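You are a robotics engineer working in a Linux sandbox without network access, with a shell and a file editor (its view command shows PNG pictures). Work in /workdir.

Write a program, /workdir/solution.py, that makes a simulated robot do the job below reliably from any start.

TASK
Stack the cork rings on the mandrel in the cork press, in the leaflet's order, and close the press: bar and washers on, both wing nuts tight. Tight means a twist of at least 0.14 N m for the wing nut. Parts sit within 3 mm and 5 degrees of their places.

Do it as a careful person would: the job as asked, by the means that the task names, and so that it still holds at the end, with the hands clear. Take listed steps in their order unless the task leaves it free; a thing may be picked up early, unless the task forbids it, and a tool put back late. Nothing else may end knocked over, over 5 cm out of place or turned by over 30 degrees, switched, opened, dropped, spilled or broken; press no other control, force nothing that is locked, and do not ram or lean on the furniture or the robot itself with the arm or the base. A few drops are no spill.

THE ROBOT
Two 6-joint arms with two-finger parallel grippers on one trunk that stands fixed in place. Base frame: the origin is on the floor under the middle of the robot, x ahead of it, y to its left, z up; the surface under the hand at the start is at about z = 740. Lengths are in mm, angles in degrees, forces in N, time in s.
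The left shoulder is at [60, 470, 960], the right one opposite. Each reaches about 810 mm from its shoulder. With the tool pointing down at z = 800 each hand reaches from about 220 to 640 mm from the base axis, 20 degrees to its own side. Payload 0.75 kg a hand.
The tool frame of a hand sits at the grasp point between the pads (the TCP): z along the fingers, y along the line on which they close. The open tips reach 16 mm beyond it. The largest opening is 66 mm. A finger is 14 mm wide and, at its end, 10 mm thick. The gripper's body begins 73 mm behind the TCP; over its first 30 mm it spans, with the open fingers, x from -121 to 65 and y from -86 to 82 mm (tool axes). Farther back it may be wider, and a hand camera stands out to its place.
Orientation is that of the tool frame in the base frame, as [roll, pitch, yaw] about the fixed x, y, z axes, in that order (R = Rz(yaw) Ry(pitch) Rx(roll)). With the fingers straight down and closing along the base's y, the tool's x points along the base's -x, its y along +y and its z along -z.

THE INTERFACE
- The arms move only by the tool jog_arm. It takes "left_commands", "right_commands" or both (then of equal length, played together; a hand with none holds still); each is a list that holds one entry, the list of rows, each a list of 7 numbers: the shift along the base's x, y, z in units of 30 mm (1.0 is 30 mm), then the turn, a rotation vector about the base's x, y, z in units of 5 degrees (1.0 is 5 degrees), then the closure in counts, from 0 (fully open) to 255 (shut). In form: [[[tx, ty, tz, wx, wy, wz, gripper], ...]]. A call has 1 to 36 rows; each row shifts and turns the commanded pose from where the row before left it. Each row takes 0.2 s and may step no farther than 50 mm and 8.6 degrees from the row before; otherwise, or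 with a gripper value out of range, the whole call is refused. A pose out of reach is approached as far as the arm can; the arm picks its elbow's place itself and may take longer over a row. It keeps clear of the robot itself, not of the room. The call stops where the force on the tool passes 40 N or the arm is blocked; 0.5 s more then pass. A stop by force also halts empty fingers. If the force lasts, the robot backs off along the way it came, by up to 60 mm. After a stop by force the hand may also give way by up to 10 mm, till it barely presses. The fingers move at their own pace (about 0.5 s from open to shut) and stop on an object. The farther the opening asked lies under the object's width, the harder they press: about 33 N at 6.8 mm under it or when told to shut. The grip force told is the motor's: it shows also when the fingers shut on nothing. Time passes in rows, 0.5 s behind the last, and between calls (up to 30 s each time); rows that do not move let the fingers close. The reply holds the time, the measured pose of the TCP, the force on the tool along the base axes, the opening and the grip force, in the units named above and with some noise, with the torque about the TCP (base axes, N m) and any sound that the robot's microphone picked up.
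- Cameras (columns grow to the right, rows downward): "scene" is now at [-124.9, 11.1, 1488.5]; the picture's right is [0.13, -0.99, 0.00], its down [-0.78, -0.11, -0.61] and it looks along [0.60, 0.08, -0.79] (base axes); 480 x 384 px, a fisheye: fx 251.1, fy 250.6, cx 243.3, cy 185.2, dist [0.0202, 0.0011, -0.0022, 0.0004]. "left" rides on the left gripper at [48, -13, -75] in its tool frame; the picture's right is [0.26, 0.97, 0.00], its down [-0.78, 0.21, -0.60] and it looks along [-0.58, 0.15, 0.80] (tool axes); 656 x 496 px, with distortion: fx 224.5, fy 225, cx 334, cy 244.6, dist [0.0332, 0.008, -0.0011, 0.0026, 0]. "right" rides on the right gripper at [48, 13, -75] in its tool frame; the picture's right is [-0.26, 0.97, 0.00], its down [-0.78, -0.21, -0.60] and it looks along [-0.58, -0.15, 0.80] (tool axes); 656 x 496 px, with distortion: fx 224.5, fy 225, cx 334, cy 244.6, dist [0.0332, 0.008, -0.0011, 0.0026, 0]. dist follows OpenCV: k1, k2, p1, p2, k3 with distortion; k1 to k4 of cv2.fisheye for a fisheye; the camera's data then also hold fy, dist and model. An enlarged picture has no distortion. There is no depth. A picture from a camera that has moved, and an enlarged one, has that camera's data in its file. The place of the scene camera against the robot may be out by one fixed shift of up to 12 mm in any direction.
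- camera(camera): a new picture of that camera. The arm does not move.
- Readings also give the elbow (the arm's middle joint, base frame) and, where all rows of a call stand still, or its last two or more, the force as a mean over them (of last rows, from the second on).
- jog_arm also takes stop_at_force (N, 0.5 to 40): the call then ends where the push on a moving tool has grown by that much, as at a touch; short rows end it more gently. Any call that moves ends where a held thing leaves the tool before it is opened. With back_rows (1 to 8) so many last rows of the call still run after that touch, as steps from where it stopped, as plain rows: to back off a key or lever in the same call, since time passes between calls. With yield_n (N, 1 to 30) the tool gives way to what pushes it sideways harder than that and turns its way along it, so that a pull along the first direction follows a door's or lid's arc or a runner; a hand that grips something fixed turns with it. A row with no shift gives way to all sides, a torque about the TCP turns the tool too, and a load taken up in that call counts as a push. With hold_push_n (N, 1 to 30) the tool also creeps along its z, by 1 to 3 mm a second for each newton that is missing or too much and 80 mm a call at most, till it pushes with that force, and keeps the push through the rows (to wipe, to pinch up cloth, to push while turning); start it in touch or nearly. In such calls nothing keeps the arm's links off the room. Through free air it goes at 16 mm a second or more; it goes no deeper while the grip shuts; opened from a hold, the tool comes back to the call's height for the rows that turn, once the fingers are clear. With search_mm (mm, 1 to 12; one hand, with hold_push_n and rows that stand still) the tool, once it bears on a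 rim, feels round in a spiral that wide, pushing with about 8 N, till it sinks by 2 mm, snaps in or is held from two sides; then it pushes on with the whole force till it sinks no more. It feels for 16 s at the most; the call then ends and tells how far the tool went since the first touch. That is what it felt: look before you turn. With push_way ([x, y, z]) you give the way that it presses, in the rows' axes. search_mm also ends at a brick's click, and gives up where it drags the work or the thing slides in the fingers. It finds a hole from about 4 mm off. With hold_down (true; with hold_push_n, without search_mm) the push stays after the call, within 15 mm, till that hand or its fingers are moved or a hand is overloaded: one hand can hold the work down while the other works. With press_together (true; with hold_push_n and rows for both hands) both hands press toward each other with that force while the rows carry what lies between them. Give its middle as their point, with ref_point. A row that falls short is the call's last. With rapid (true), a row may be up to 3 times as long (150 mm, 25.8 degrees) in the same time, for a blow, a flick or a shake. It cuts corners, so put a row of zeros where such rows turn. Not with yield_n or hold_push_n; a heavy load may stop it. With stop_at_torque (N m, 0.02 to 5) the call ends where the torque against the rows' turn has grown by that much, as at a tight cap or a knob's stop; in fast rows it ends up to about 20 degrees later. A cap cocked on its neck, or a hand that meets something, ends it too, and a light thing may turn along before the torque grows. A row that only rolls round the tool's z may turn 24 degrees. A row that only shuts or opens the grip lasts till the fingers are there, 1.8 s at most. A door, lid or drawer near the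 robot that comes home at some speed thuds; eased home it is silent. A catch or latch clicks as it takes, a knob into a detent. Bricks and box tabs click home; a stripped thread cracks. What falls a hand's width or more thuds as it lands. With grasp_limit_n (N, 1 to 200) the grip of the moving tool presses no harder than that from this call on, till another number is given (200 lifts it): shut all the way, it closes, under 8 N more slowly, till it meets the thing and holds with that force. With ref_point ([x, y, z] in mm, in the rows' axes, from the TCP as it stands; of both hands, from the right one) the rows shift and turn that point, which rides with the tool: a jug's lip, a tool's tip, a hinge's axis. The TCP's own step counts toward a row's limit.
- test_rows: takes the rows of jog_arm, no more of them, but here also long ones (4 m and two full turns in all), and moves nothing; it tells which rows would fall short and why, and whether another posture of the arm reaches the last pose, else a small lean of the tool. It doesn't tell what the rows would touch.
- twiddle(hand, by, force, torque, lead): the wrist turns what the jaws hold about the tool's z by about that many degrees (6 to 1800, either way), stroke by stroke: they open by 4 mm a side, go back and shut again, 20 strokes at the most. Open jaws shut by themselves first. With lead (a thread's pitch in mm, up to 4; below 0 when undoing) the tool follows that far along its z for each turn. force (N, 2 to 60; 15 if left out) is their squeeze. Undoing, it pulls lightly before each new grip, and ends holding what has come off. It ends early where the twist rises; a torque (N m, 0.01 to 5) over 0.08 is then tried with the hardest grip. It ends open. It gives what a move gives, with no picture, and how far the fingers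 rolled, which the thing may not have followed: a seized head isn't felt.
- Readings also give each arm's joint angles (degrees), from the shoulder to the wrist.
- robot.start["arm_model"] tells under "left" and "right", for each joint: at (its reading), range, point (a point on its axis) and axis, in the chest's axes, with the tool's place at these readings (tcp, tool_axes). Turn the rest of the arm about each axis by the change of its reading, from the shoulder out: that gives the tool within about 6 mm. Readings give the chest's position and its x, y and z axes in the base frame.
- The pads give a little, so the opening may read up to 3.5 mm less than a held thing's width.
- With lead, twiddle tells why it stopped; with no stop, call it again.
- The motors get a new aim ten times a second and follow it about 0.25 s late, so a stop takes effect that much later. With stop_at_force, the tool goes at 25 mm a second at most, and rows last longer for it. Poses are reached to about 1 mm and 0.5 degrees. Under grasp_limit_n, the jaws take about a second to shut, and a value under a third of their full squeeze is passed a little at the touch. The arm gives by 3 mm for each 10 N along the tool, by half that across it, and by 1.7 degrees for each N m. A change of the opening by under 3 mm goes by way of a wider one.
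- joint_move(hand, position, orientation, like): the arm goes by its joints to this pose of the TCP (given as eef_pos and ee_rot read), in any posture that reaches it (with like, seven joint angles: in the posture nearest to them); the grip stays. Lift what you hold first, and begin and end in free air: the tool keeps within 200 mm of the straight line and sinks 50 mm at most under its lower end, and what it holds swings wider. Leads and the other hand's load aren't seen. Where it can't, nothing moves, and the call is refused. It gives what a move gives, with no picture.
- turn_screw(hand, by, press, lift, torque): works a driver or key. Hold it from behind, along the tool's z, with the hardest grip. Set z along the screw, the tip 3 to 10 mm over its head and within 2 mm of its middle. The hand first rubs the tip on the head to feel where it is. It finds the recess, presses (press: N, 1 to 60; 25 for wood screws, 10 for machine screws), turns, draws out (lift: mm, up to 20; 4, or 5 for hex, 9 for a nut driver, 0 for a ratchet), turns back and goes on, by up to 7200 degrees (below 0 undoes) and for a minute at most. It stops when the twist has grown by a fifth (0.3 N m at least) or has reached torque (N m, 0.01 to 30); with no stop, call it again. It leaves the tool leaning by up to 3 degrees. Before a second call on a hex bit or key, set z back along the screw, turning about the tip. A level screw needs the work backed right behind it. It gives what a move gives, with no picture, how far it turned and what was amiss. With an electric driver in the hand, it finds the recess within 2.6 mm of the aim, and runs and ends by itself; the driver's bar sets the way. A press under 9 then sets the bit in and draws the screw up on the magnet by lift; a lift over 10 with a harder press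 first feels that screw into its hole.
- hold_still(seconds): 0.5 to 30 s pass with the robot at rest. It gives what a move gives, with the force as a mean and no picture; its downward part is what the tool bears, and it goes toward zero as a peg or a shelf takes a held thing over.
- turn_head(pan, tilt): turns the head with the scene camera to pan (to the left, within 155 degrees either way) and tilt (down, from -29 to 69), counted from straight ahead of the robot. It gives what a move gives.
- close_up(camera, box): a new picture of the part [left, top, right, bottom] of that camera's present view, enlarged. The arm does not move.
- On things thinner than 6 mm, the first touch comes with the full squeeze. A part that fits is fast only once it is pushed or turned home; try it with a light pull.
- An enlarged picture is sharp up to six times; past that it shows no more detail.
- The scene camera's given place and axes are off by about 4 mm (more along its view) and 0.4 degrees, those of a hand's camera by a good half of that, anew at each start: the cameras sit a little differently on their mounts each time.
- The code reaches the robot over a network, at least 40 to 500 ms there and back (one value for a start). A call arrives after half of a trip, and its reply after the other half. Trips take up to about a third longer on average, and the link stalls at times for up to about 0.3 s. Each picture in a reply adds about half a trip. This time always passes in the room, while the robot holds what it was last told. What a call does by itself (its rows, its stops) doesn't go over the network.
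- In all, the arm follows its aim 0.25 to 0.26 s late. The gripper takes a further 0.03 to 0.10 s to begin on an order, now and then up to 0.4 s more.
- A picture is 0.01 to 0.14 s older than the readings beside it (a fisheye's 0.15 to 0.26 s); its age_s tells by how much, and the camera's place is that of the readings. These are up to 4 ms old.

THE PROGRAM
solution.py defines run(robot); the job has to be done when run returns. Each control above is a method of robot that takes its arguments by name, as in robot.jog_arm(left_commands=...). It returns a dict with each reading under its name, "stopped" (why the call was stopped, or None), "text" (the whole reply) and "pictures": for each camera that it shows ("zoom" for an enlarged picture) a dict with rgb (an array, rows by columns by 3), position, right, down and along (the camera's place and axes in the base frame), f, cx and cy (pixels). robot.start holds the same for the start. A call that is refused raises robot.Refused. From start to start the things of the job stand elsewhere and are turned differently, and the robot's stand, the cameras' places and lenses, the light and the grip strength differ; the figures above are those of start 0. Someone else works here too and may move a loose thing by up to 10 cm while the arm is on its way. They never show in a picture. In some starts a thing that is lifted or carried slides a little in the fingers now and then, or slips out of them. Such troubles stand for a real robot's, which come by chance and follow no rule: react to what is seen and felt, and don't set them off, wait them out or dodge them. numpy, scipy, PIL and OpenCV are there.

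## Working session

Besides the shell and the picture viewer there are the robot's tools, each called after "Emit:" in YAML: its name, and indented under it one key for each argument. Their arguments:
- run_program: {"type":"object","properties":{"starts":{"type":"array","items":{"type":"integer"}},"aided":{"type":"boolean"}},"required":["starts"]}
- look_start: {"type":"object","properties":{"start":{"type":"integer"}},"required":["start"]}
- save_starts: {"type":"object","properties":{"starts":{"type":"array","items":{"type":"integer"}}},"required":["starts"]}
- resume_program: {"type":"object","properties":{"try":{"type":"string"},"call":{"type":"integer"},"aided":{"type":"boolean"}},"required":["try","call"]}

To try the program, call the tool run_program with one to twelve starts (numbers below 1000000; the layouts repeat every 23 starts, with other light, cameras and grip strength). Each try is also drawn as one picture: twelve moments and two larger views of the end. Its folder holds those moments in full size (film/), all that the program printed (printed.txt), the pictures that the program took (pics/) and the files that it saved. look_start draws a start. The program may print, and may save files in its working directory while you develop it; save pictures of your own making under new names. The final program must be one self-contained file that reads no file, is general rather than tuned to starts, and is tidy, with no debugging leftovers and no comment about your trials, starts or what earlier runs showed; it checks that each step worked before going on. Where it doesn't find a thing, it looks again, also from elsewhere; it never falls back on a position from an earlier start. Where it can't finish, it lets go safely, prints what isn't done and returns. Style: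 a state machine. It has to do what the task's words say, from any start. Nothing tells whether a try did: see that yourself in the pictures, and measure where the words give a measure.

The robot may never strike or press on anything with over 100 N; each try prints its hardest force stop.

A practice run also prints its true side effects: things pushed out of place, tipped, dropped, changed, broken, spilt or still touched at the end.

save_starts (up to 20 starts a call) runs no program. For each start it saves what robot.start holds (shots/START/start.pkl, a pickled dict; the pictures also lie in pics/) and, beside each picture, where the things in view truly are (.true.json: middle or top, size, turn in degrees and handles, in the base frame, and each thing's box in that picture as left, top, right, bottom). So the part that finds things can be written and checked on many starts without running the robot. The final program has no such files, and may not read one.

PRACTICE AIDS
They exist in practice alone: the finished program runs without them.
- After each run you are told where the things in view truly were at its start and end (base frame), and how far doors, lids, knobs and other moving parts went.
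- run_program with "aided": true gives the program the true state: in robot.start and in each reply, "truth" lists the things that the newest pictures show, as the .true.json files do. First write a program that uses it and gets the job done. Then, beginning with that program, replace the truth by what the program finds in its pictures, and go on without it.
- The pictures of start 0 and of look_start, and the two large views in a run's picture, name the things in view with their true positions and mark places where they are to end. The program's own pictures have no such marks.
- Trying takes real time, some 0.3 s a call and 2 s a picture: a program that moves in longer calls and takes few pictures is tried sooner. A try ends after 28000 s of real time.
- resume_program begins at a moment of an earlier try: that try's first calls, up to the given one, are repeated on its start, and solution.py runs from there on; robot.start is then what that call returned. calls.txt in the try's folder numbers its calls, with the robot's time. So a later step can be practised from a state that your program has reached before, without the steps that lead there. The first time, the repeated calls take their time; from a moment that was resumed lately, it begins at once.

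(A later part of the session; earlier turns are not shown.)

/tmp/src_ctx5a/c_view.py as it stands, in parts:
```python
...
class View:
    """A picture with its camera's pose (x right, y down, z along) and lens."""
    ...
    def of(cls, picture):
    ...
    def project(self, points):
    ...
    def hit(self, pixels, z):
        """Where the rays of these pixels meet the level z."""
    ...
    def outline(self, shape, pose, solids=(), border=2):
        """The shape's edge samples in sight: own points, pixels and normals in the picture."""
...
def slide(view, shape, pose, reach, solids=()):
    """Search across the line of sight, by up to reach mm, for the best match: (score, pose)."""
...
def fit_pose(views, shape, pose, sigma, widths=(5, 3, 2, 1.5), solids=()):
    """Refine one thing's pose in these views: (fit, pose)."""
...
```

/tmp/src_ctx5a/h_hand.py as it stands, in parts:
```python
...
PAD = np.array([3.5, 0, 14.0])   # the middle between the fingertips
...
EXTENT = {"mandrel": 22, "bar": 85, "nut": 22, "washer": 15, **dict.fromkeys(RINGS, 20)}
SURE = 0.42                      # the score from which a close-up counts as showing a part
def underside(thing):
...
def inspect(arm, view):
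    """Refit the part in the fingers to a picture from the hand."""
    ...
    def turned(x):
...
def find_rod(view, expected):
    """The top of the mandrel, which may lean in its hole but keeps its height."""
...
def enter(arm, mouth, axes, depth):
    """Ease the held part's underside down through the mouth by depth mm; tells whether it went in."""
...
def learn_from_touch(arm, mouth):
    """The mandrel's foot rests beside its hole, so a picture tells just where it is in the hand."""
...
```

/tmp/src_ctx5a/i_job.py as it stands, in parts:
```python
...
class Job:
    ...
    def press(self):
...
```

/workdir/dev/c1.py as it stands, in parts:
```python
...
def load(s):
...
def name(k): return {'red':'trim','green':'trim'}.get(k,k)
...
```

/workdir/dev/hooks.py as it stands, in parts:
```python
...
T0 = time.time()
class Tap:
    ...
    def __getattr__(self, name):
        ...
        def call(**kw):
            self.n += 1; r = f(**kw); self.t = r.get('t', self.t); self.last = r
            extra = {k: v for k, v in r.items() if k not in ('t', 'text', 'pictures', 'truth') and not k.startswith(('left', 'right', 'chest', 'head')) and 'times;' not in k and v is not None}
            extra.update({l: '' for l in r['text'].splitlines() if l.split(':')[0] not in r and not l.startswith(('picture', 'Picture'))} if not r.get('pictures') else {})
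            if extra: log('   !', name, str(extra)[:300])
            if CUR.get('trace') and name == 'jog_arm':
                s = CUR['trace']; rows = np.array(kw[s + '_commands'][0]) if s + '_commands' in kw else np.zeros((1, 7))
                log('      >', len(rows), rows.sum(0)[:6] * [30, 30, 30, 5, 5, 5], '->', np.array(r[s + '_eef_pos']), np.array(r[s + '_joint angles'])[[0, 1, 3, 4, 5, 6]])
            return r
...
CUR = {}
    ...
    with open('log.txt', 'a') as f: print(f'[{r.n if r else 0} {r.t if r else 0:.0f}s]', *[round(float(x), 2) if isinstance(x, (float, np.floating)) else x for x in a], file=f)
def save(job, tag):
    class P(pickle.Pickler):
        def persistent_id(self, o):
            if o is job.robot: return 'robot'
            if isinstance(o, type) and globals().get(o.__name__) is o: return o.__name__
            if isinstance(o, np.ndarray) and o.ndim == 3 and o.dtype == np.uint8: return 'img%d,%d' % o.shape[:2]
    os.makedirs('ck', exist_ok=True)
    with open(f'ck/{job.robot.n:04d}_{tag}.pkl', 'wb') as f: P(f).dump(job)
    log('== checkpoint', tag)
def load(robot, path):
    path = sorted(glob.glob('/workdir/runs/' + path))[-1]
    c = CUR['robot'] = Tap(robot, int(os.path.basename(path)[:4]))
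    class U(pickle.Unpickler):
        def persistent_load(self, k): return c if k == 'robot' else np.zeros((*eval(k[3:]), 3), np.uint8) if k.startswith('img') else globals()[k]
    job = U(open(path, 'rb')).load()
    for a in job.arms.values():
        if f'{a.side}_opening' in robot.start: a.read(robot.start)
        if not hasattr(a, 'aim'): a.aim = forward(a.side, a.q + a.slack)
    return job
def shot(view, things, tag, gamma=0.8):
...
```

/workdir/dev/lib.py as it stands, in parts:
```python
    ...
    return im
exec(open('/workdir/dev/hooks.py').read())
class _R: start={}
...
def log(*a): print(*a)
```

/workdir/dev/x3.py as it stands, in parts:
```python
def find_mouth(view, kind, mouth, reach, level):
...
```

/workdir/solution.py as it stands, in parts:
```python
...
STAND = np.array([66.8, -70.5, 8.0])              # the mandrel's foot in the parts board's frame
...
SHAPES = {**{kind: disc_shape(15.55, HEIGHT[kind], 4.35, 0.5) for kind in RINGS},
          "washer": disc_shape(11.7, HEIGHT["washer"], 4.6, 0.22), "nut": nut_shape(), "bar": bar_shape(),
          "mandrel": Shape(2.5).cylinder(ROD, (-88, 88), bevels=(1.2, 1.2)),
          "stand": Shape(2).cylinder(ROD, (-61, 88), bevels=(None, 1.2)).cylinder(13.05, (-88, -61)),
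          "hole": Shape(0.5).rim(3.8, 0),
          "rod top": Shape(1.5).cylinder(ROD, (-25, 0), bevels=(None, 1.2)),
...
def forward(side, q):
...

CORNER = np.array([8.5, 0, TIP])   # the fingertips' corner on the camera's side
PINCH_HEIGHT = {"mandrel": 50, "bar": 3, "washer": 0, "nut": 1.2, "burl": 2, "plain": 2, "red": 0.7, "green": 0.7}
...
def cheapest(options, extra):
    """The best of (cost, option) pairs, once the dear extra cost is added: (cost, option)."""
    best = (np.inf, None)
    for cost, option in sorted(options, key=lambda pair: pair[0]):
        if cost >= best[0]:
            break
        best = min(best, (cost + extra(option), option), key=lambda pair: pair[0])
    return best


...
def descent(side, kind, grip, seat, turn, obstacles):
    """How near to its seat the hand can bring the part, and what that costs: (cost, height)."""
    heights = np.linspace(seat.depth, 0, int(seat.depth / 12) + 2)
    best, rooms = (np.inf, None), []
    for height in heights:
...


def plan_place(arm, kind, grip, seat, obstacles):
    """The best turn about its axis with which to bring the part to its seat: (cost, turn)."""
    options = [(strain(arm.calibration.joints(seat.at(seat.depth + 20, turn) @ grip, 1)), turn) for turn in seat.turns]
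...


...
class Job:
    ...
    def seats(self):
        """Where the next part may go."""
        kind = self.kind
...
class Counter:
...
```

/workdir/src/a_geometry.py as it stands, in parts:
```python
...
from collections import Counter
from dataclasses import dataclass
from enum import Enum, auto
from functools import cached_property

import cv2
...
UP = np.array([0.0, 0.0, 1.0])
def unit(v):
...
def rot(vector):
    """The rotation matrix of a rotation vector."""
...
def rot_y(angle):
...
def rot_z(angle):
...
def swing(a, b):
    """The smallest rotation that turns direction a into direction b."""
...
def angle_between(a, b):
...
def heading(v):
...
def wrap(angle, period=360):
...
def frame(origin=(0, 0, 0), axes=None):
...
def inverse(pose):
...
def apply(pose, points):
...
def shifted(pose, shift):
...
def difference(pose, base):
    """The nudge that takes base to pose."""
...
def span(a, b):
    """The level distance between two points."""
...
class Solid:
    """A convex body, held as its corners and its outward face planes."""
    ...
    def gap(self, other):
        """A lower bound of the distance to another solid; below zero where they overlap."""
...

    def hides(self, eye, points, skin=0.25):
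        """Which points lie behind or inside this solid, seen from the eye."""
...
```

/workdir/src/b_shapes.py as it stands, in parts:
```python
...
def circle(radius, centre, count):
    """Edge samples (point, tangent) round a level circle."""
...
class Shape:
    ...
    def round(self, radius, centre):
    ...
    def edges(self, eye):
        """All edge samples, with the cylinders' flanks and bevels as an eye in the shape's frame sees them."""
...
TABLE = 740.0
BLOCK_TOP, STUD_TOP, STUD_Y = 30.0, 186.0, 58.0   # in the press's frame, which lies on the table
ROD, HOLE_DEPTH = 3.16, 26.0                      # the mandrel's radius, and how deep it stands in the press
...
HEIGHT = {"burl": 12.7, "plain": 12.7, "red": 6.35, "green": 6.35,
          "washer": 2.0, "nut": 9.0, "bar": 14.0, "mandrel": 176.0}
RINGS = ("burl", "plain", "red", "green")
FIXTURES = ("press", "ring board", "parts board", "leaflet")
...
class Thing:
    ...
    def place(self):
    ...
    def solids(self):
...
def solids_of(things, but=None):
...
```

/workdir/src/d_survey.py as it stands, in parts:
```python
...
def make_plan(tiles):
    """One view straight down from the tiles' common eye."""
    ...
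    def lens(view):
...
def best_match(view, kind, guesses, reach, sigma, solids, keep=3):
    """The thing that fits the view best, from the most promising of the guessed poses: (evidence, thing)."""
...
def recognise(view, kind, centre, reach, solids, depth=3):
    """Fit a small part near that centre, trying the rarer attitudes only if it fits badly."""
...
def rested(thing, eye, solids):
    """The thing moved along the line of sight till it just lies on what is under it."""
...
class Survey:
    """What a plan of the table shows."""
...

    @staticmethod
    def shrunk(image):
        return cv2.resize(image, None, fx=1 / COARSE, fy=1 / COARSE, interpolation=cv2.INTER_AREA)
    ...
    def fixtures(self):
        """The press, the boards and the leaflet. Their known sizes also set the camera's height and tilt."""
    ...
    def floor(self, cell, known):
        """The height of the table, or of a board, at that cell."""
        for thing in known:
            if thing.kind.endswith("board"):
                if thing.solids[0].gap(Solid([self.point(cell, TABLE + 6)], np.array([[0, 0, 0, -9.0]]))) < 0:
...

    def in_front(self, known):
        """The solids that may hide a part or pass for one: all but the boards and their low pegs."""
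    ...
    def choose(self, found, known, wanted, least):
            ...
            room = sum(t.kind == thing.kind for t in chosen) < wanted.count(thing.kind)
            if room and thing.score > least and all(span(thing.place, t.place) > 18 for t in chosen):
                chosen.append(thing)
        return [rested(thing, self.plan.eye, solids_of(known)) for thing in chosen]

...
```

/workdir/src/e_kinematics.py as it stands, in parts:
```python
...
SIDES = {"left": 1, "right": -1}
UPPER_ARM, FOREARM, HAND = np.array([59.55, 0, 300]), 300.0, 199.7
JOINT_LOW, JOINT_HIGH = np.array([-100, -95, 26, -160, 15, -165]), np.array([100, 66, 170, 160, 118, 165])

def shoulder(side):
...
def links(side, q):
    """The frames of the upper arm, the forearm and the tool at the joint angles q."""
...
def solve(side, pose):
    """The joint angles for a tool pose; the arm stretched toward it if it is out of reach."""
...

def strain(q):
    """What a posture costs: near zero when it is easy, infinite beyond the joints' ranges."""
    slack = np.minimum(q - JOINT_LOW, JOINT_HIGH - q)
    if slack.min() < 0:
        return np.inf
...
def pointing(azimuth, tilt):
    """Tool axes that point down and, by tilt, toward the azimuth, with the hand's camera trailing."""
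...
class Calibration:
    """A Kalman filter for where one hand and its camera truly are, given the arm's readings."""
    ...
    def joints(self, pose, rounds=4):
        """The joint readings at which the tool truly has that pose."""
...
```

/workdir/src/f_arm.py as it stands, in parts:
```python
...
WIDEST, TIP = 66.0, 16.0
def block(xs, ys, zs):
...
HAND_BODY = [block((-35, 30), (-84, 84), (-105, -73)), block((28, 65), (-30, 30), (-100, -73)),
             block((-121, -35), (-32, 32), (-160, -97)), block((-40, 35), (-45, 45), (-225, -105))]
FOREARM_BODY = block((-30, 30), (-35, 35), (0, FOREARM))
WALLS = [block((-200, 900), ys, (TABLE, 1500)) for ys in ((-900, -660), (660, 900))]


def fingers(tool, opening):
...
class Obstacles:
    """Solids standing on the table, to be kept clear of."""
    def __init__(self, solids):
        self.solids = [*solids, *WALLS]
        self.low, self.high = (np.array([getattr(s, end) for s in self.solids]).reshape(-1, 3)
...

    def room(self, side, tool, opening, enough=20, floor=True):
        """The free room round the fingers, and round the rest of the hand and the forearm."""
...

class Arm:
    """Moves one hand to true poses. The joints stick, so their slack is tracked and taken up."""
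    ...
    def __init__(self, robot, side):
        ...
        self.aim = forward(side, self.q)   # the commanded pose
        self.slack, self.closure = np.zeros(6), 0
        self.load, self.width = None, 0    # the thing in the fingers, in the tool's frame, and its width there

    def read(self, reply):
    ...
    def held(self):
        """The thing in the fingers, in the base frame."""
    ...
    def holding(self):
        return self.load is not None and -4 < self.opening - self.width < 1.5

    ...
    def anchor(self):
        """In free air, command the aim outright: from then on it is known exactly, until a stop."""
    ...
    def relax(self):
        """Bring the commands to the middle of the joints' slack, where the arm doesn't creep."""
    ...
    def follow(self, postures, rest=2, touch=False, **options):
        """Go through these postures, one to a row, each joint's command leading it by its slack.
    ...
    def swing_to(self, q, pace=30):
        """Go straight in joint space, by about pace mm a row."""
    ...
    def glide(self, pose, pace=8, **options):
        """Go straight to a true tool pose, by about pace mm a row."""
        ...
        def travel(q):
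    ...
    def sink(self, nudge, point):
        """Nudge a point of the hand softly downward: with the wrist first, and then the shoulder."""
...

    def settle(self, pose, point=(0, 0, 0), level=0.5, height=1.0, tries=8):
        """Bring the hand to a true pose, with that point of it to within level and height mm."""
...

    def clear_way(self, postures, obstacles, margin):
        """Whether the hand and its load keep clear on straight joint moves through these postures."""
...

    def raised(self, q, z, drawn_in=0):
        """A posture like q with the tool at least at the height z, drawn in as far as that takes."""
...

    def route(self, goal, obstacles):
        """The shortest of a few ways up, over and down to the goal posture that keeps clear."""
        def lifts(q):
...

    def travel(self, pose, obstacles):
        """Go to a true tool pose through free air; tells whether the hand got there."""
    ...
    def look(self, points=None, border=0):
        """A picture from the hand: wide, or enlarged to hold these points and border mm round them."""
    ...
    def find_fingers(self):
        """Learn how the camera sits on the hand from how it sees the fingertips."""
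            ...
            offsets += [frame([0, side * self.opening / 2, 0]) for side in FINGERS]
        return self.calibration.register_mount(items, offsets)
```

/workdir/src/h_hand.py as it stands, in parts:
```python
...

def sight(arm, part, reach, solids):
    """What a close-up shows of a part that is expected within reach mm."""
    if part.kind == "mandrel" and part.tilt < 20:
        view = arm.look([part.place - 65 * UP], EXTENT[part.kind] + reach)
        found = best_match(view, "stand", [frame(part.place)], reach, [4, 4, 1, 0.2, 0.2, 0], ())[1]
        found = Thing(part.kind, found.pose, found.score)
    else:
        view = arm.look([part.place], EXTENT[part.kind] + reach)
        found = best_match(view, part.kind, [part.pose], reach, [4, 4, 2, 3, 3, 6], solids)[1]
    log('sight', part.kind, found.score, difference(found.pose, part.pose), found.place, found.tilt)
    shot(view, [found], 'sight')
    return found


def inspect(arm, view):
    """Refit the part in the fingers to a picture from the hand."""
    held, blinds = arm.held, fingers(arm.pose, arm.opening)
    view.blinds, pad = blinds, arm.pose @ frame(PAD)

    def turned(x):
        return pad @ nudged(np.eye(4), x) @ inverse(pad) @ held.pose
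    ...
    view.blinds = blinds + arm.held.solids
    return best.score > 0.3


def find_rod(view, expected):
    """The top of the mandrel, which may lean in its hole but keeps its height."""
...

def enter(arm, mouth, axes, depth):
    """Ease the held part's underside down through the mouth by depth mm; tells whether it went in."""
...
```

```bash
cd /workdir; cat > src/g_plan.py <<'EOF'
# ---------------------------------------------------------------------------------------------
# Choosing how to take a part, how to set it down and where to look from.
# ---------------------------------------------------------------------------------------------

CORNER = np.array([8.5, 0, TIP])   # the fingertips' corner on the camera's side
ALL_ROUND = tuple(range(0, 360, 10))


@dataclass(frozen=True)
class Hold:
    """A way to hold a part."""
    kind: str
    tilt: float               # of the fingers from the part's axis
    price: float              # what speaks against it
    width: float
    height: float             # of the fingertips' corner over the part's underside
    turns: tuple = ALL_ROUND  # about the part's axis
    aside: float = 0          # how far from the axis, toward the wrist
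    firm: bool = True         # whether it will do for fitting the part

    def grip(self, turn=None, higher=0):
        """The tool's pose in the part's frame."""
        lift, axes, size = self.height + higher, pointing(0, self.tilt), HEIGHT[self.kind]
        behind = min(-5 * axes[0, 0], 0.35 * abs(size - lift) / math.tan(math.radians(max(self.tilt, 1))))
        return (frame(axes=rot_z(self.turns[0] if turn is None else turn))
                @ frame([-behind - self.aside, 0, lift - size / 2] - axes @ CORNER, axes))


def holds(kind, prices, *more):
    return [Hold(kind, tilt, price, *more) for tilt, price in prices.items()]


RING_TILTS = {0: 0.2, 15: 0, 25: 0, 34: 0.1, 43: 0.4, 49: 0.8, 58: 1.5}
HOLDS = {
    "mandrel": holds("mandrel", {25: 0.2, 35: 0, 43: 0, 55: 0.2, 70: 0.6}, 6.3, 50),
    "bar": (holds("bar", {0: 0, 12: 0, 24: 0.1, 34: 0.3, 43: 0.7}, 30, 3, (-90, 90))
            + holds("bar", {12: 0.9, 24: 0.9, 34: 1.0, 43: 1.4}, 30, 3, (-90, 90), 25)
            + holds("bar", {0: 1.5, 15: 1.5, 30: 1.5, 43: 1.8}, 30, 3, (-90, 90), 55, False)
            + holds("bar", {0: 1.5, 15: 1.5, 30: 1.5}, 30, 3, (-90, 90), -55, False)),
    "washer": holds("washer", {0: 0, 10: 0.1, 20: 0.4, 30: 1.0, 40: 2.0}, 23.4, 0),
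    "nut": (holds("nut", {0: 0, 10: 0.1, 20: 0.3, 30: 0.8, 40: 1.3, 49: 2}, 14.6, 1.2, (0, 180))
            + holds("nut", {0: 1.2, 15: 1.2, 30: 1.2, 43: 1.5}, 3.4, 9.5, (0, 180), 10, False)
            + holds("nut", {0: 1.5, 15: 1.5, 30: 1.5, 43: 1.8, 60: 2, 78: 2.5}, 37, 9, (-90, 90), 0, False)),
    **{kind: holds(kind, RING_TILTS, 31, 2 if HEIGHT[kind] > 10 else 0.7) for kind in RINGS}}
# What it costs to take a part so much higher up than its hold says.
LEVELS = {"mandrel": {0: 0}, "washer": {0: 0}, "nut": {0: 0, 3: 0.5}, "bar": {0: 0, 3: 0.5, 6.5: 1.1},
          **{kind: {0: 0, 3: 0.5, 6.5: 1.3} if HEIGHT[kind] > 10 else {0: 0, 1.5: 0.4, 3: 1} for kind in RINGS}}


@dataclass(frozen=True, eq=False)
class Grasp:
    arm: Arm
    part: Thing
    hold: Hold
    grip: np.ndarray   # the tool's pose in the part's frame, as it is held
    skew: float        # by how much the shutting fingers turn the part
    opening: float
    grounded: bool     # whether the fingertips have to touch what the part lies on

    def tool(self, part):
        return part.pose @ frame(axes=rot_z(self.skew)) @ self.grip


@dataclass(frozen=True, eq=False)
class Seat:
    """Where a part is to be put, and how far above that it meets its rod or hole, if any."""
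    pose: np.ndarray
    depth: float = 0
    turns: tuple = ALL_ROUND

    def at(self, height, turn=0):
        return self.pose @ frame(height * UP, rot_z(turn))

    def moved(self, motion):
        return Seat(motion @ self.pose, self.depth, self.turns)


@dataclass(frozen=True, eq=False)
class Carry:
    """Taking a part to its seat in the press or, failing that, to a handier spot on the table."""
    grasp: Grasp
    seat: Seat


@dataclass(frozen=True, eq=False)
class Drag:
    """Drawing a part along the table by a corner of the shut fingertips, set in its bore."""
    arm: Arm
    part: Thing
    axes: np.ndarray
    shift: np.ndarray = None

    def tool(self, part):
        return frame(apply(part.pose, HEIGHT[part.kind] / 2 * UP) - self.axes @ CORNER, self.axes)


def backed(tool, distance):
    return tool @ frame(-distance * UP)


def approach(kind, tool, share=1):
    """The tool's pose before it closes in on a part."""
    if kind == "mandrel":
        return backed(tool, 45 * share)
    return shifted(tool, 35 * share * unit(UP - tool[2, 1] * tool[:3, 1]))


def finger_cost(room):
    return np.inf if room < 0.5 else 2 * np.exp(-room / 2.5)


def body_cost(room):
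    return np.inf if room < 4 else 4 * np.exp(-room / 7)


def cheapest(options, extra=lambda option: 0):
    """The best of (cost, option) pairs, once the dear extra cost is added: (cost, option)."""
    best = (np.inf, None)
    for cost, option in sorted(options, key=itemgetter(0)):
        if cost >= best[0]:
            break
        best = min(best, (cost + extra(option), option), key=itemgetter(0))
    return best


def best_posture(arm, options, extra):
    """The best of (price, tool pose, option) triples, with the arm's strain and the extra cost: (cost, option)."""
    def rest(item):
        least, tool, option = item
        cost = strain(arm.calibration.joints(tool, 1)) - least
        return cost + extra(tool, option) if cost < np.inf else cost

    cost, item = cheapest([(price + least, (least, tool, option)) for price, tool, option in options
                           for least in [strain(solve(arm.side, tool), 7)]], rest)
    return cost, item and item[2]


def plan_pick(arm, part, hold, obstacles):
    """The best way for this arm to take the part in that hold: (cost, grasp)."""
    if span(part.place, shoulder(arm.side)) > 830:
        return np.inf, None
    levels = {-2.5: 0, 0: 0.5} if part.kind == "washer" and part.tilt > 6 else LEVELS[part.kind]
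    skews = (0, -15, 15, -30, 30, -42, 42) if part.kind == "nut" and hold.width < 20 and part.tilt < 10 else (0,)
    grasps = {}

    def fingering(grasp):
        return finger_cost(min(obstacles.finger_room(approach(part.kind, grasp.tool(part), share), grasp.opening,
                                                     floor=False) for share in (0, 0.3)))

    def extra(tool, choice):
        turn, skew = choice
        start = approach(part.kind, tool)
        cost = body_cost(min(obstacles.body_room(arm.side, pose) for pose in (tool, start)))
        if cost + strain(arm.calibration.joints(start, 1)) == np.inf:
            return np.inf
        width = max(hold.width, 30 * math.sin(math.radians(abs(skew))) + 4 * bool(skew))
        more, grasps[choice] = cheapest(
            [(price + 0.2 * (7 - play), Grasp(arm, part, hold, hold.grip(turn, higher), skew, width + 2 * play,
                                              hold.height + higher == 0))
             for higher, price in levels.items() for play in (7, 4, 2.5)], fingering)
        return cost + more

    options = [((skew / 36) ** 2, part.pose @ hold.grip(turn + skew), (turn, skew)) for turn in hold.turns for skew in skews]
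    cost, choice = best_posture(arm, [option for option in options if option[1][2, 2] < -0.5], extra)
    return cost, grasps.get(choice)


def descent(side, hold, grip, seat, turn, obstacles):
    """How near to its seat the hand can bring the part, and what that costs: (cost, height)."""
    best, crowding = (np.inf, None), 0
    for height in np.linspace(seat.depth, 0, math.ceil(seat.depth / 12) + 1):
        tool = seat.at(height, turn) @ grip
        crowding = max(crowding, finger_cost(obstacles.finger_room(tool, hold.width + 8, floor=False))
                       + body_cost(obstacles.body_room(side, tool)))
        cost = crowding + strain(solve(side, tool)) / 4
        if cost == np.inf:
            break
        if height == 0 or hold.kind in RINGS and height < seat.depth:
            best = min(best, (cost + (height / 80) ** 2, height))
    return best


def plan_place(arm, hold, grip, seat, obstacles):
    """The best turn about its axis with which to bring the part to its seat: (cost, turn)."""
    return best_posture(arm, [(0, seat.at(seat.depth + 20 * bool(seat.depth), turn) @ grip, turn) for turn in seat.turns],
                        lambda _, turn: descent(arm.side, hold, grip, seat, turn, obstacles)[0])


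def laid(kind, grip):
    """The grip as it counts for laying a part down: if the hand is too low, the part leans and then drops flat."""
    tilt = angle_between(grip[:3, 2], -UP)
    if tilt < 51:
        return grip
    lean = frame(axes=rot((tilt - 48) * unit(np.cross(grip[:3, 2], -UP))))
    lowest = min(solid.low[2] for solid in Thing(kind, lean).solids)
    return shifted(lean @ grip, -(lowest + HEIGHT[kind] / 2) * UP)


def hand_cost(arm, tool, opening, obstacles):
    return finger_cost(obstacles.finger_room(tool, opening)) + body_cost(obstacles.body_room(arm.side, tool))


def plan_hook(arm, part, obstacles):
    """The best way for this arm to set its fingertips in the part's bore: (cost, drag)."""
    drags = [Drag(arm, part, pointing(azimuth, tilt) @ rot_z(roll)) for azimuth in ALL_ROUND
             for tilt in range(20, 51, 5) for roll in range(-75, 76, 15)]
    return best_posture(arm, [(2 * np.exp(drag.axes[2, 0] / 0.2), drag.tool(part), drag) for drag in drags],
                        lambda tool, _: max(hand_cost(arm, shifted(tool, up * UP), 0, obstacles) for up in (0, 35)))


def plan_look(arm, point, distance, obstacles):
    """The best tool pose from which to see a point that far ahead of the fingers: (cost, pose)."""
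    around = point + circle(12, 4 * UP, 6)[:, 0]

    def extra(pose, _):
        eye = (pose @ arm.calibration.mount)[:3, 3]
        hidden = np.any([solid.hides(eye, around) for solid in obstacles.solids if solid.high[2] > TABLE + 20], 0)
        return body_cost(min(obstacles.room(arm.side, pose, WIDEST, 40)) - 10) + 6 * hidden.mean()

    poses = [backed(frame(point, pointing(azimuth, tilt)), distance)
             for azimuth in ALL_ROUND[::3] for tilt in (0, 15, 30, 45)]
    return best_posture(arm, [(1 + pose[2, 2], pose, pose) for pose in poses], extra)


def variants(part):
    """The frames in which a part may be taken: a round one with its y level, a lying one from either end."""
    poses = [part.pose] + [part.pose @ frame(axes=rot_y(180))] * (part.tilt > 60 and part.kind != "nut")
    if part.kind == "bar":
        poses = [max((part.pose @ frame(axes=rot_y(turn)) for turn in (0, 180)), key=lambda pose: pose[2, 2])]
    elif part.kind != "nut":
        poses = [pose @ frame(axes=rot_z(heading(pose[2, :2]))) for pose in poses]
    return [Thing(part.kind, pose, part.score) for pose in poses]


# ---------------------------------------------------------------------------------------------
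# What is known of the table and of the things on it, and the moves that this allows.
# ---------------------------------------------------------------------------------------------

ORDER = ("mandrel", "burl", "burl", "red", "plain", "plain", "plain", "green", "plain", "plain", "plain",
         "red", "burl", "bar", "washer", "washer", "nut", "nut")
ROD_TOP = BLOCK_TOP - HOLE_DEPTH + HEIGHT["mandrel"]
RELAY_PRICE, DRAG_PRICE = 1.0, 2.0


class Bench:
    def __init__(self, outline, fixtures, loose):
        self.outline, self.fixtures, self.loose, self.placed = outline, fixtures, loose, []
        self.press = fixtures[0]
        left, right = max(outline[:, 1].max(), 660), min(outline[:, 1].min(), -660)
        self.walls = [block((-200, 900), ys, (TABLE, 1500)) for ys in ((right - 200, right), (left, left + 200))]
        self.failures = Counter()   # of each (side, hold), for the part whose turn it is

    @property
    def things(self):
        return self.fixtures + self.placed + self.loose

    @property
    def kind(self):
        return ORDER[len(self.placed)]

    @property
    def missing(self):
        return list((Counter(ORDER) - Counter(thing.kind for thing in self.placed + self.loose)).elements())

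    def forget(self, part):
        self.loose = [thing for thing in self.loose if span(thing.place, part.place) > 0]

    def obstacles(self, but=None):
        return Obstacles(solids_of(t for t in self.things if not but or span(t.place, but.place) > 0) + self.walls)

    def inside(self, point):
        """How far that point is from the table's edges."""
        return cv2.pointPolygonTest(np.float32(self.outline[:, :2]), (float(point[0]), float(point[1])), True)

    def grid(self, step, border):
        points = [np.array([x, y, TABLE]) for x in range(260, 720, step) for y in range(-750, 751, step)]
        return [point for point in points if self.inside(point) > border]

    def seats(self):
        """Where the next part may go."""
        kind = self.kind
        level = BLOCK_TOP + sum(HEIGHT[thing.kind] for thing in self.placed if thing.kind in (*RINGS, "bar"))
        level += {"mandrel": -HOLE_DEPTH, "nut": HEIGHT["washer"]}.get(kind, 0)
        mouth = BLOCK_TOP if kind == "mandrel" else ROD_TOP if kind in RINGS else STUD_TOP
        poses = [self.press.pose @ frame([0, y, level + HEIGHT[kind] / 2]) for y in (-STUD_Y, STUD_Y)]
        if kind not in ("washer", "nut"):
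            poses = [self.press.pose @ frame((level + HEIGHT[kind] / 2) * UP)]
        elif self.placed[-1].kind == kind:
            poses = [max(poses, key=lambda pose: span(pose[:3, 3], self.placed[-1].place))]
        return [Seat(pose, mouth - level, (0, 180) if kind == "bar" else ALL_ROUND) for pose in poses]

    def spots(self, kind, arm):
        """Free spots on the table for a part, from the handiest for this arm on."""
        obstacles, spots = self.obstacles(), []
        yaws, turns = (range(0, 180, 30), (0, 180)) if kind in ("bar", "nut") else ((0,), ALL_ROUND)
        for point in self.grid(30, 50):
            distance = span(point, shoulder(arm.side))
            for yaw in yaws if distance < 640 else ():
                pose = frame(point + HEIGHT[kind] / 2 * UP, rot_z(yaw))
                room = obstacles.gap(Thing(kind, shifted(pose, UP / 2)).solids[0], 50, floor=False)
                askew = wrap(heading(point - shoulder(arm.side)) - yaw - 90 * (kind == "bar"), 180) * (len(yaws) > 1)
                if room > (30 if kind == "nut" else 15):
                    spots.append((((distance - 500) / 120) ** 2 + abs(point[1]) / 200 + (50 - room) / 20
                                  + (askew / 60) ** 2, Seat(pose, 0, turns)))
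        return [seat for _, seat in sorted(spots, key=itemgetter(0))]

    def price(self, arm, hold):
        return hold.price + 1.5 * self.failures[arm.side, hold]

    def servings(self, arms):
        """What it costs each arm to bring the next part to each seat in each hold: (cost, (arm, hold, seat))."""
        obstacles = self.obstacles()
        options = [(self.price(arm, hold) + plan_place(arm, hold, hold.grip(), seat, obstacles)[0], (arm, hold, seat))
                   for arm in arms for hold in HOLDS[self.kind] if hold.firm for seat in self.seats()]
        return [option for option in options if option[0] < np.inf]

    def grasps(self, arms, part, obstacles):
        """The best grasp for each arm and hold: (cost, grasp)."""
        return [(cost + self.price(arm, hold), grasp) for arm in arms for hold in HOLDS[part.kind]
                for variant in variants(part) for cost, grasp in [plan_pick(arm, variant, hold, obstacles)] if grasp]

    def direct(self, parts, servings):
        """The cheapest way to bring one of the parts straight to the press: (cost, carry)."""
        carries = {}

        def extra(option):
            part, (arm, hold, seat) = option
            cost, grasp = plan_pick(arm, part, hold, self.obstacles(part))
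            carries[option] = Carry(grasp, seat)
            return cost

        parts = [variant for part in parts for variant in variants(part)]
        cost, option = cheapest([(cost, (part, serving)) for cost, serving in servings for part in parts], extra)
        return cost, carries.get(option)

    def relay(self, grasps, spots, onward):
        """The cheapest way to carry a part, in one of the grasps, to one of the spots: (cost, carry)."""
        carries = []

        def laying(grasp):
            return plan_place(grasp.arm, grasp.hold, laid(grasp.part.kind, grasp.grip), spot, self.obstacles(grasp.part))[0]

        for rank, spot in enumerate(spots[:150] if grasps else ()):
            if rank > 5 and cheapest(carries)[1]:
                break
            cost, grasp = cheapest(grasps, laying)
            if grasp:
                carries.append((RELAY_PRICE + cost + onward(Thing(grasp.part.kind, spot.pose)), Carry(grasp, spot)))
        return cheapest(carries)

    def drag(self, arms, part):
        """The cheapest way to draw a part to where it can be taken: (cost, drag)."""
        obstacles, options = self.obstacles(part), []
        for arm in arms if part.kind not in ("mandrel", "bar") and part.tilt < 30 else ():
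            cost, hook = plan_hook(arm, part, obstacles)
            for way in range(0, 360, 20) if hook else ():
                for length in range(10, 151, 10):
                    shift = length * rot_z(way)[:, 0]
                    tool, moved = shifted(hook.tool(part), shift), Thing(part.kind, shifted(part.pose, shift + UP / 2))
                    if (strain(arm.calibration.joints(tool, 1)) + hand_cost(arm, tool, 0, obstacles) == np.inf
                            or obstacles.gap(moved.solids[0], 5, floor=False) < min(length / 10 - 2, 4)
                            or self.inside(moved.place) < 40):
                        break
                    if length % 30 == 0:
                        options.append((cost + length / 150, Drag(arm, part, hook.axes, shift)))

        def onward(drag):
            moved = rested(Thing(part.kind, frame(part.place + drag.shift)), part.place + drag.shift + UP, obstacles.solids)
            return cheapest([(hold.price, (arm, hold)) for arm in arms for hold in HOLDS[part.kind]],
                            lambda way: plan_pick(way[0], moved, way[1], obstacles)[0])[0]

        cost, drag = cheapest(options, onward)
        return cost + DRAG_PRICE + 2 * (part.kind == "nut") + self.failures["drag"], drag

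    def next_move(self, arms, busy):
        """The best Carry or Drag for the part whose turn it is, or None; the busy arm is preferred."""
        parts = [part for part in self.loose if part.kind == self.kind]
        servings = [(cost + 0.3 * (serving[0] is not busy), serving) for cost, serving in self.servings(arms)]
        if not servings:
            return None
        least, (server, _, _) = cheapest(servings)
        moves = [self.direct(parts, servings)]
        if cheapest(moves)[0] > least + 2:
            grasps = [grasp for part in parts for grasp in self.grasps(arms, part, self.obstacles(part))]
            moves.append(self.relay(grasps, self.spots(self.kind, server), lambda part: self.direct([part], servings)[0]))
        for part in parts:
            if cheapest(moves)[0] > least + 5:
                cost, drag = self.drag(arms, part)
                moves.append((cost + least, drag))
        log('move', self.kind, cheapest(moves)[0], np.array([m[0] for m in moves]), least)
        return cheapest(moves)[1]


EOF
python3 - <<'EOF'
p='/workdir/src/a_geometry.py'; s=open(p).read()
s=s.replace('from functools import cached_property\n','from functools import cache, cached_property\nfrom operator import itemgetter\n')
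open(p,'w').write(s)
p='/workdir/src/e_kinematics.py'; s=open(p).read()
s=s.replace('np.array([100, 66, 170, 160, 118, 165])','np.array([100, 68, 170, 160, 118, 165])')
s=s.replace('''def strain(q):
    """What a posture costs: near zero when it is easy, infinite beyond the joints' ranges."""
    slack = np.minimum(q - JOINT_LOW, JOINT_HIGH - q)
''','''def strain(q, leeway=0):
    """What a posture costs: near zero when it is easy, infinite beyond the joints' ranges."""
    slack = np.minimum(q - JOINT_LOW, JOINT_HIGH - q) + leeway
''')
open(p,'w').write(s)
p='/workdir/src/f_arm.py'; s=open(p).read()
s=s.replace('''WALLS = [block((-200, 900), ys, (TABLE, 1500)) for ys in ((-900, -660), (660, 900))]
''','')
s=s.replace('self.solids = [*solids, *WALLS]','self.solids = solids')
a=s.index('    def room(self'); b=s.index('class Arm:')
s=s[:a]+'''    def finger_room(self, tool, opening, enough=20, floor=True):
        return min(self.gap(solid, enough, floor) for solid in fingers(tool, opening))

    def body_room(self, side, tool, enough=25):
        forearm = FOREARM_BODY.at(links(side, solve(side, tool))[1])
        return min(self.gap(solid, enough) for solid in (forearm, *(solid.at(tool) for solid in HAND_BODY)))

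    def room(self, side, tool, opening, enough):
        return self.finger_room(tool, opening, enough), self.body_room(side, tool, enough)


'''+s[b:]
open(p,'w').write(s)
EOF
cat > dev/h5.py <<'EOF'
from lib import *
from multiprocessing import Pool
import lib
LAST={}
lib.log=lambda *a:LAST.update(c=a[2])
class FakeArm(Arm):
    def __init__(s,side):
        s.side=side; s.calibration=Calibration(side,np.eye(4)); s.load=None; s.opening=40; s.q=solve(side,frame([230, 440 * SIDES[side], 1090], pointing(0, 0)))
def mkb(s):
    W=[Thing(*x) for x in pickle.load(open(f'/tmp/world{s}.pkl','rb'))]
    return Bench(pickle.load(open(f'/tmp/outline{s}.pkl','rb')),[t for t in W if t.kind in FIXTURES],[t for t in W if t.kind not in FIXTURES])
def one(s):
    b=mkb(s); arms=[FakeArm(k) for k in SIDES]; out=f'{s} {b.press.place[:2].round()} '; t=time.process_time(); busy=None; n=0
    while len(b.placed)<18 and n<30:
        n+=1; m=b.next_move(arms,busy); c=LAST['c']
        if m is None:
            parts=[p for p in b.loose if p.kind==b.kind]
            out+=f' {b.kind[:2]}:'+('NOPART' if not parts else 'NOPICK' if b.servings(arms) else 'NOSEAT'); seat=b.seats()[0]; parts and b.forget(parts[0])
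        elif isinstance(m,Drag):
            out+=f' {b.kind[:2]}:DRAG{m.arm.side[0]}{m.shift[:2].round()}({c:.1f})'; b.forget(m.part); b.loose.append(rested(Thing(b.kind,frame(m.part.place+m.shift)),m.part.place+m.shift+UP,solids_of(b.fixtures))); continue
        else:
            g,seat=m.grasp,m.seat; busy=g.arm; b.forget(g.part)
            if c>3.5 or not seat.depth or b.kind not in RINGS: out+=f' {b.kind[:2]}:{busy.side[0]}{g.hold.tilt:.0f}'+(f'a{g.hold.aside}' if g.hold.aside else '')+('' if g.hold.firm else '*')+(f'({c:.1f})' if c>3 else '')
            if not seat.depth: out+='>R'; b.loose.append(Thing(b.kind,seat.pose)); continue
        b.placed.append(Thing(b.kind,seat.pose))
    return out+f' {time.process_time()-t:.0f}s'
if __name__=='__main__':
    with Pool(2) as p:
        for t in p.imap(one,[int(a) for a in sys.argv[1:]] or range(23)): print(t,flush=True)
EOF
cd dev; export OMP_NUM_THREADS=1 OPENBLAS_NUM_THREADS=1; time timeout 570 python3 h5.py 2>&1 | cut -c1-330
```

```text
0 [473.  20.]  ma:r43 re:l43(3.6) ba:l34 wa:r20 wa:NOPART nu:r40(4.2) nu:DRAGr[  26. -148.](8.9) nu:r40 63s
1 [427.  15.]  ma:r43 ba:r24 wa:r10 wa:r30 nu:r20 nu:r30 67s
2 [476.  24.]  ma:r43 ba:r43 wa:r20 wa:l40(3.3) nu:l20 nu:r20 48s
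3 [418. -30.]  ma:r43 re:DRAGl[ 5. 30.](4.0) ba:r12 wa:r10 wa:r20 nu:r0 nu:r10(3.3)>R nu:l20 90s
4 [527. -35.]  ma:r43 pl:l43(4.5) ba:r34(3.7) wa:r20 wa:r40(3.7) nu:r20 nu:r15*(6.1)>R nu:l30 54s
5 [477. -79.]  ma:r43 re:l25(3.4)>R pl:l15>R pl:l25>R pl:l15>R pl:DRAGl[-10.  59.](5.3) ba:r12 wa:r10 wa:NOPART nu:r10 nu:DRAGr[-56.  21.](7.0) nu:r30 143s
6 [ 436. -129.]  ma:r43 pl:l15>R bu:l15>R ba:r12 wa:r0 wa:NOPART nu:r0 nu:NOPICK 85s
7 [380. -35.]  ma:r43 ba:r12 wa:l10 wa:r0 nu:r40(4.8) nu:NOPART 91s
8 [423.  71.]  ma:r43 ba:r34a25 wa:r20 wa:NOPART nu:r20 nu:r10(3.5)>R nu:l10 67s
9 [482.  26.]  ma:r43 pl:DRAGl[ 21. 118.](6.5) ba:r34a25(3.4) wa:r20 wa:NOPART nu:r20 nu:r40(4.4) 55s
10 [423. -30.]  ma:r43 ba:r24 wa:r10 wa:r20 nu:r10 nu:r20 53s
11 [473. 219.]  ma:r25(3.8)>R ma:l43 ba:l43a25(3.8) wa:l0 wa:l10 nu:l40(3.6) nu:r30*(4.0)>R nu:l0 84s
12 [477.  25.]  ma:r43 pl:DRAGl[16. 89.](5.3) ba:r34a25 wa:r20 wa:r0(3.2)>R wa:l10 nu:r20 nu:NOPICK 61s
real	9m30.031s
user	0m1.073s
sys	0m0.326s
```

```bash
cd /workdir; python3 - <<'EOF'
p='/workdir/src/f_arm.py'; s=open(p).read()
a=s.index('    def clear_way(self'); b=s.index('    def raised(self')
s=s[:a]+'''    def clear_way(self, a, b, ends, obstacles, margin):
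        """Whether the hand and its load keep clear from posture a to b; near the ends, less room will do."""
        length = 8 * np.abs(b - a)[:3].max() + 3 * np.abs(b - a)[3:].max()
        for share in np.linspace(0, 1, int(length / min(15, 2 * margin)) + 2):
            tool = self.calibration.tool(a + share * (b - a))
            need = min(margin, 0.25 * min(np.linalg.norm(tool[:3, 3] - end) for end in ends) - 2)
            load = Thing(self.load.kind, tool @ self.load.pose).solids if self.load else []
            if min(*obstacles.room(self.side, tool, self.opening, margin),
                   *(obstacles.gap(solid, margin) for solid in load)) < need:
                return False
        return True

'''+s[b:]
a=s.index('    def route(self'); b=s.index('    def travel(self')
s=s[:a]+'''    def lifts(self, q):
        """Ways from a posture up into free air: none, straight up, or first to one side."""
        ways = [[self.raised(q, z, back)] for z in (830, 900, 990, 1060, 1130) for back in (0, 100)]
        for way in range(0, 360, 30):
            aside = solve(self.side, shifted(forward(self.side, q), rot_z(way) @ [90, 0, 40]))
            if strain(aside, 2) < np.inf and np.abs(aside - q).max() < 45:
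                ways.append([aside, self.raised(aside, 1020)])
        return [[]] + ways

    def route(self, goal, obstacles):
        """The shortest of a few ways up, over and down to the goal posture that keeps clear."""
        ends = [self.calibration.tool(q)[:3, 3] for q in (self.q, goal)]

        @cache
        def clear(a, b, margin):
            return self.clear_way(np.array(a), np.array(b), ends, obstacles, margin)

        def length(way):
            return np.linalg.norm(np.diff(way, axis=0) * [1, 1, 1, 0.4, 0.4, 0.3], axis=1).sum() + 5 * len(way)

        ways = sorted(([self.q, *up, *down[::-1], goal] for up, down in product(self.lifts(self.q), self.lifts(goal))),
                      key=length)
        for margin in (25, 12, 5):
            for way in ways:
                legs = [(tuple(a), tuple(b)) for a, b in zip(way, way[1:])]
                if all(clear(*leg, margin) for leg in (legs[-1], *legs)):
                    return way[1:]
        return None

'''+s[b:]
s=s.replace('''        return self.load is not None and -4 < self.opening - self.width < 1.5''','''        return self.load is not None and max(self.width - 4, 0.8) < self.opening < self.width + 1.5''')
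s=s.replace('''    def settle(self, pose''','''    def rub(self, pose):
        """Go straight to a true tool pose, pressing down lightly all the way."""
        start, goal = self.q, self.calibration.joints(pose)
        count = int(span(pose[:3, 3], self.pose[:3, 3]) / 4) + 2
        return self.follow([start + share * (goal - start) + np.eye(6)[1] for share in np.linspace(0, 1, count)])

    def settle(self, pose''')
open(p,'w').write(s)
p='/workdir/src/a_geometry.py'; s=open(p).read()
s=s.replace('from operator import itemgetter\n','from itertools import product\nfrom operator import itemgetter\n')
open(p,'w').write(s)

p='/workdir/src/h_hand.py'; s=open(p).read()
a=s.index('def sight('); b=s.index('def inspect(')
s=s[:a]+'''def sight(arm, part, reach, solids):
    """What a close-up shows of a part that is expected within reach mm."""
    if part.kind == "mandrel" and part.tilt < 20:
        view = arm.look([part.place - 65 * UP], EXTENT[part.kind] + reach)
        found = best_match(view, "stand", [frame(part.place)], reach, [4, 4, 1, 0.2, 0.2, 0], ())[1]
    else:
        view = arm.look([part.place], EXTENT[part.kind] + reach)
        found = best_match(view, part.kind, [part.pose], reach, [4, 4, 2, 3, 3, 6], solids)[1]
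        if found.score < SURE + 0.15 and part.kind not in ("bar", "mandrel"):
            other = recognise(view, part.kind, part.place, reach + 4, solids)
            found = other if other.score > found.score + 0.05 else found
    pose = found.pose
    if part.kind not in ("bar", "nut"):
        pose = frame(found.place, swing(part.pose[:3, 2], found.pose[:3, 2]) @ part.pose[:3, :3])
    log('sight', part.kind, found.score, difference(pose, part.pose), found.place, found.tilt)
    shot(view, [found], 'sight')
    return Thing(part.kind, pose, found.score)


'''+s[b:]
a=s.index('def find_rod('); b=s.index('def enter(')
s=s[:a]+'''def find_mouth(view, kind, expected):
    """The hole, or the top of the rod or stud, that a part of this kind has to meet."""
    if kind == "mandrel":
        shape, reach, sigma = SHAPES["hole"], 3, [0.3, 0.3, 0.3, 0, 0, 0]
    elif kind in RINGS:
        shape, reach, sigma = SHAPES["rod top"], 7, [2, 2, 0.05, 1, 1, 0]
    else:
        shape, reach, sigma = SHAPES["stud top"], 2, [1, 1, 0.05, 0.1, 0.1, 0]
    pose = frame(view.hit(view.project(slide(view, shape, frame(expected), reach)[1][:3, 3]), expected[2]))
    fit, pose = fit_pose([view], shape, pose, sigma, (6, 4, 3, 2))
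    log('mouth', fit.score, fit.count, pose[:3, 3] - expected)
    return pose[:3, 3] if fit.score > 0.3 else expected


'''+s[b:]
s=s.replace("    return best.score > 0.3\n\n\ndef find_mouth","    return best.score > 0.3\n\n\ndef find_mouth")
s+='''

def start_thread(arm):
    """Turn the held nut a little on its stud; tells whether it then withstands a light pull."""
    foot = underside(arm.load)
    for _ in range(3):
        arm.sink(np.array([0, 0, -1.0, 0, 0, -11]), foot)
    height = underside(arm.held)[2]
    lift = np.eye(6)[1] * (arm.slack[1] + 2.4)
    arm.follow([arm.q - share * lift + np.eye(6)[1] * arm.slack[1] for share in (0.5, 1)], touch=True)
    rise = underside(arm.held)[2] - height
    log('pull', rise, arm.bearing, arm.slack)
    return arm.holding and rise < 4.5


def fork_pose(nut, axes, roll=0):
    """The tool's pose with the fingertips on either side of the nut's wings."""
    return frame(nut.place + 2.5 * UP, axes @ rot_z(roll)) @ frame(-TIP * UP)


def plan_fork(arm, nut, obstacles):
    """The best axes for this arm's hand to turn the nut with: (cost, axes)."""
    def crowding(_, axes):
        return max(body_cost(obstacles.body_room(arm.side, fork_pose(nut, axes, roll))) for roll in range(-90, 121, 30))

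    stances = [((tilt / 20) ** 2, pointing(heading(nut.place - shoulder(arm.side)), tilt)) for tilt in range(0, 36, 3)]
    return best_posture(arm, [(price, backed(fork_pose(nut, axes), 15), axes) for price, axes in stances], crowding)


def sight_nut(arm, nut):
    """What a close-up shows of a nut on its stud, however it is turned."""
    view = arm.look([nut.place], 30)
    guesses = [nut.pose @ frame(axes=rot_z(yaw)) for yaw in range(0, 180, 10)]
    found = best_match(view, "nut", guesses, 4, [2, 2, 2, 2, 2, 8], (), 6)[1]
    log('nut', found.score, found.place - nut.place, found.place[2], found.tilt, wrap(heading(found.pose[:3, 0]), 180))
    shot(view, [found], 'nut')
    return found


'''
open(p,'w').write(s)
EOF
cat > src/i_job.py <<'EOF'
# ---------------------------------------------------------------------------------------------
# The job, as a state machine.
# ---------------------------------------------------------------------------------------------

ENTRY = {"mandrel": 7, "bar": 5, "washer": 3.5, "nut": 2, **dict.fromkeys(RINGS, 7)}
PATIENCE = 14   # troubles in a row before giving up


class State(Enum):
    SURVEY = auto()      # find the things with the scene camera
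    CALIBRATE = auto()   # learn where each hand truly is
    SEARCH = auto()      # look again for missing parts with the scene camera
    SWEEP = auto()       # look for them from the hands
    CHOOSE = auto()      # plan the next move
    SIGHT = auto()       # go to the part and look at it closely
    DRAG = auto()        # draw it to where it can be taken
    GRASP = auto()       # take it
    LAY = auto()         # lay it down on the table
    HOVER = auto()       # bring it over its rod or hole
    INSERT = auto()      # ease it in
    RELEASE = auto()     # let go of it
    CHECK = auto()       # see that it is in its place
    TIGHTEN = auto()     # work on one wing nut
    VERIFY = auto()      # look the closed press over
    RECOVER = auto()     # get clear after a step went wrong
    FINISH = auto()      # put down what is held and clear the hands
    END = auto()


class Trouble(Exception):
    """A step didn't work; then is the state in which to go on, once the hand is clear."""

    def __init__(self, complaint, then=State.CHOOSE):
        super().__init__(complaint)
        self.then = then


def require(condition, complaint, then=State.CHOOSE):
    if not condition:
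        raise Trouble(complaint, then)


class Job:
    def __init__(self, robot):
        self.robot = robot
        self.arms = [Arm(robot, side) for side in SIDES]
        self.arm = self.arms[0]                              # the one at work
        self.bench = self.move = self.part = None            # the move in hand, and its part as last seen
        self.seat = self.turn = self.mouth = None            # the seat as the hand sees it
        self.hints, self.surveys = [], 0                     # where missing parts may be
        self.trouble, self.troubles, self.misses = None, 0, 0
        self.rounds, self.turned, self.done = [], [0, 0], False

    def run(self, state=State.SURVEY):
        while state is not State.END:
            log('STATE', state.name)
            try:
                state = getattr(self, state.name.lower())()
            except (Trouble, self.robot.Refused) as error:
                self.trouble = error if isinstance(error, Trouble) else Trouble(f"a move was refused: {error}")
                self.troubles += 1
                log('TROUBLE', self.trouble)
                state = (State.END if state is State.FINISH else
                         State.FINISH if self.troubles > PATIENCE else State.RECOVER)
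            save(self, state)
        print("The press is stacked and closed." if self.done else f"Not done: {self.undone()} ({self.trouble}).")

    def undone(self):
        return ", ".join((*ORDER[len(self.bench.placed) if self.bench else 0:], "tightening the wing nuts"))

    # Looking ------------------------------------------------------------------------------------

    @staticmethod
    def parking(arm):
        return frame([230, 440 * SIDES[arm.side], 1090], pointing(0, 0))

    def park(self, *arms):
        for arm in arms:
            if np.linalg.norm(arm.pose[:3, 3] - self.parking(arm)[:3, 3]) > 50:
                busy, self.arm = self.arm, arm
                require(arm.travel(self.parking(arm), self.bench.obstacles()), "the hand couldn't get clear")
                self.arm = busy

    def go(self, arm, pose):
        """Bring one hand to a pose, with the other out of its way."""
        self.park(*(other for other in self.arms if other is not arm))
        self.arm = arm
        require(arm.travel(pose, self.bench.obstacles()), "the hand couldn't get there")

    def look_at(self, point, distance):
        """Bring a hand to where it sees that point; tells whether one could."""
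        obstacles = self.bench.obstacles()
        _, (arm, pose) = cheapest([(cost + 0.5 * (arm is not self.arm), (arm, pose)) for arm in self.arms
                                   for cost, pose in [plan_look(arm, point, distance, obstacles)]]
                                  + [(99, (None, None))])
        if arm:
            self.go(arm, pose)
            arm.grip(WIDEST)
        return arm is not None

    def register(self, landmarks=None):
        """Correct the hand's calibration by a wide picture: (view, the motion that the picture still asks for)."""
        arm, bench = self.arm, self.bench
        landmarks = landmarks or [t for t in bench.fixtures + bench.loose
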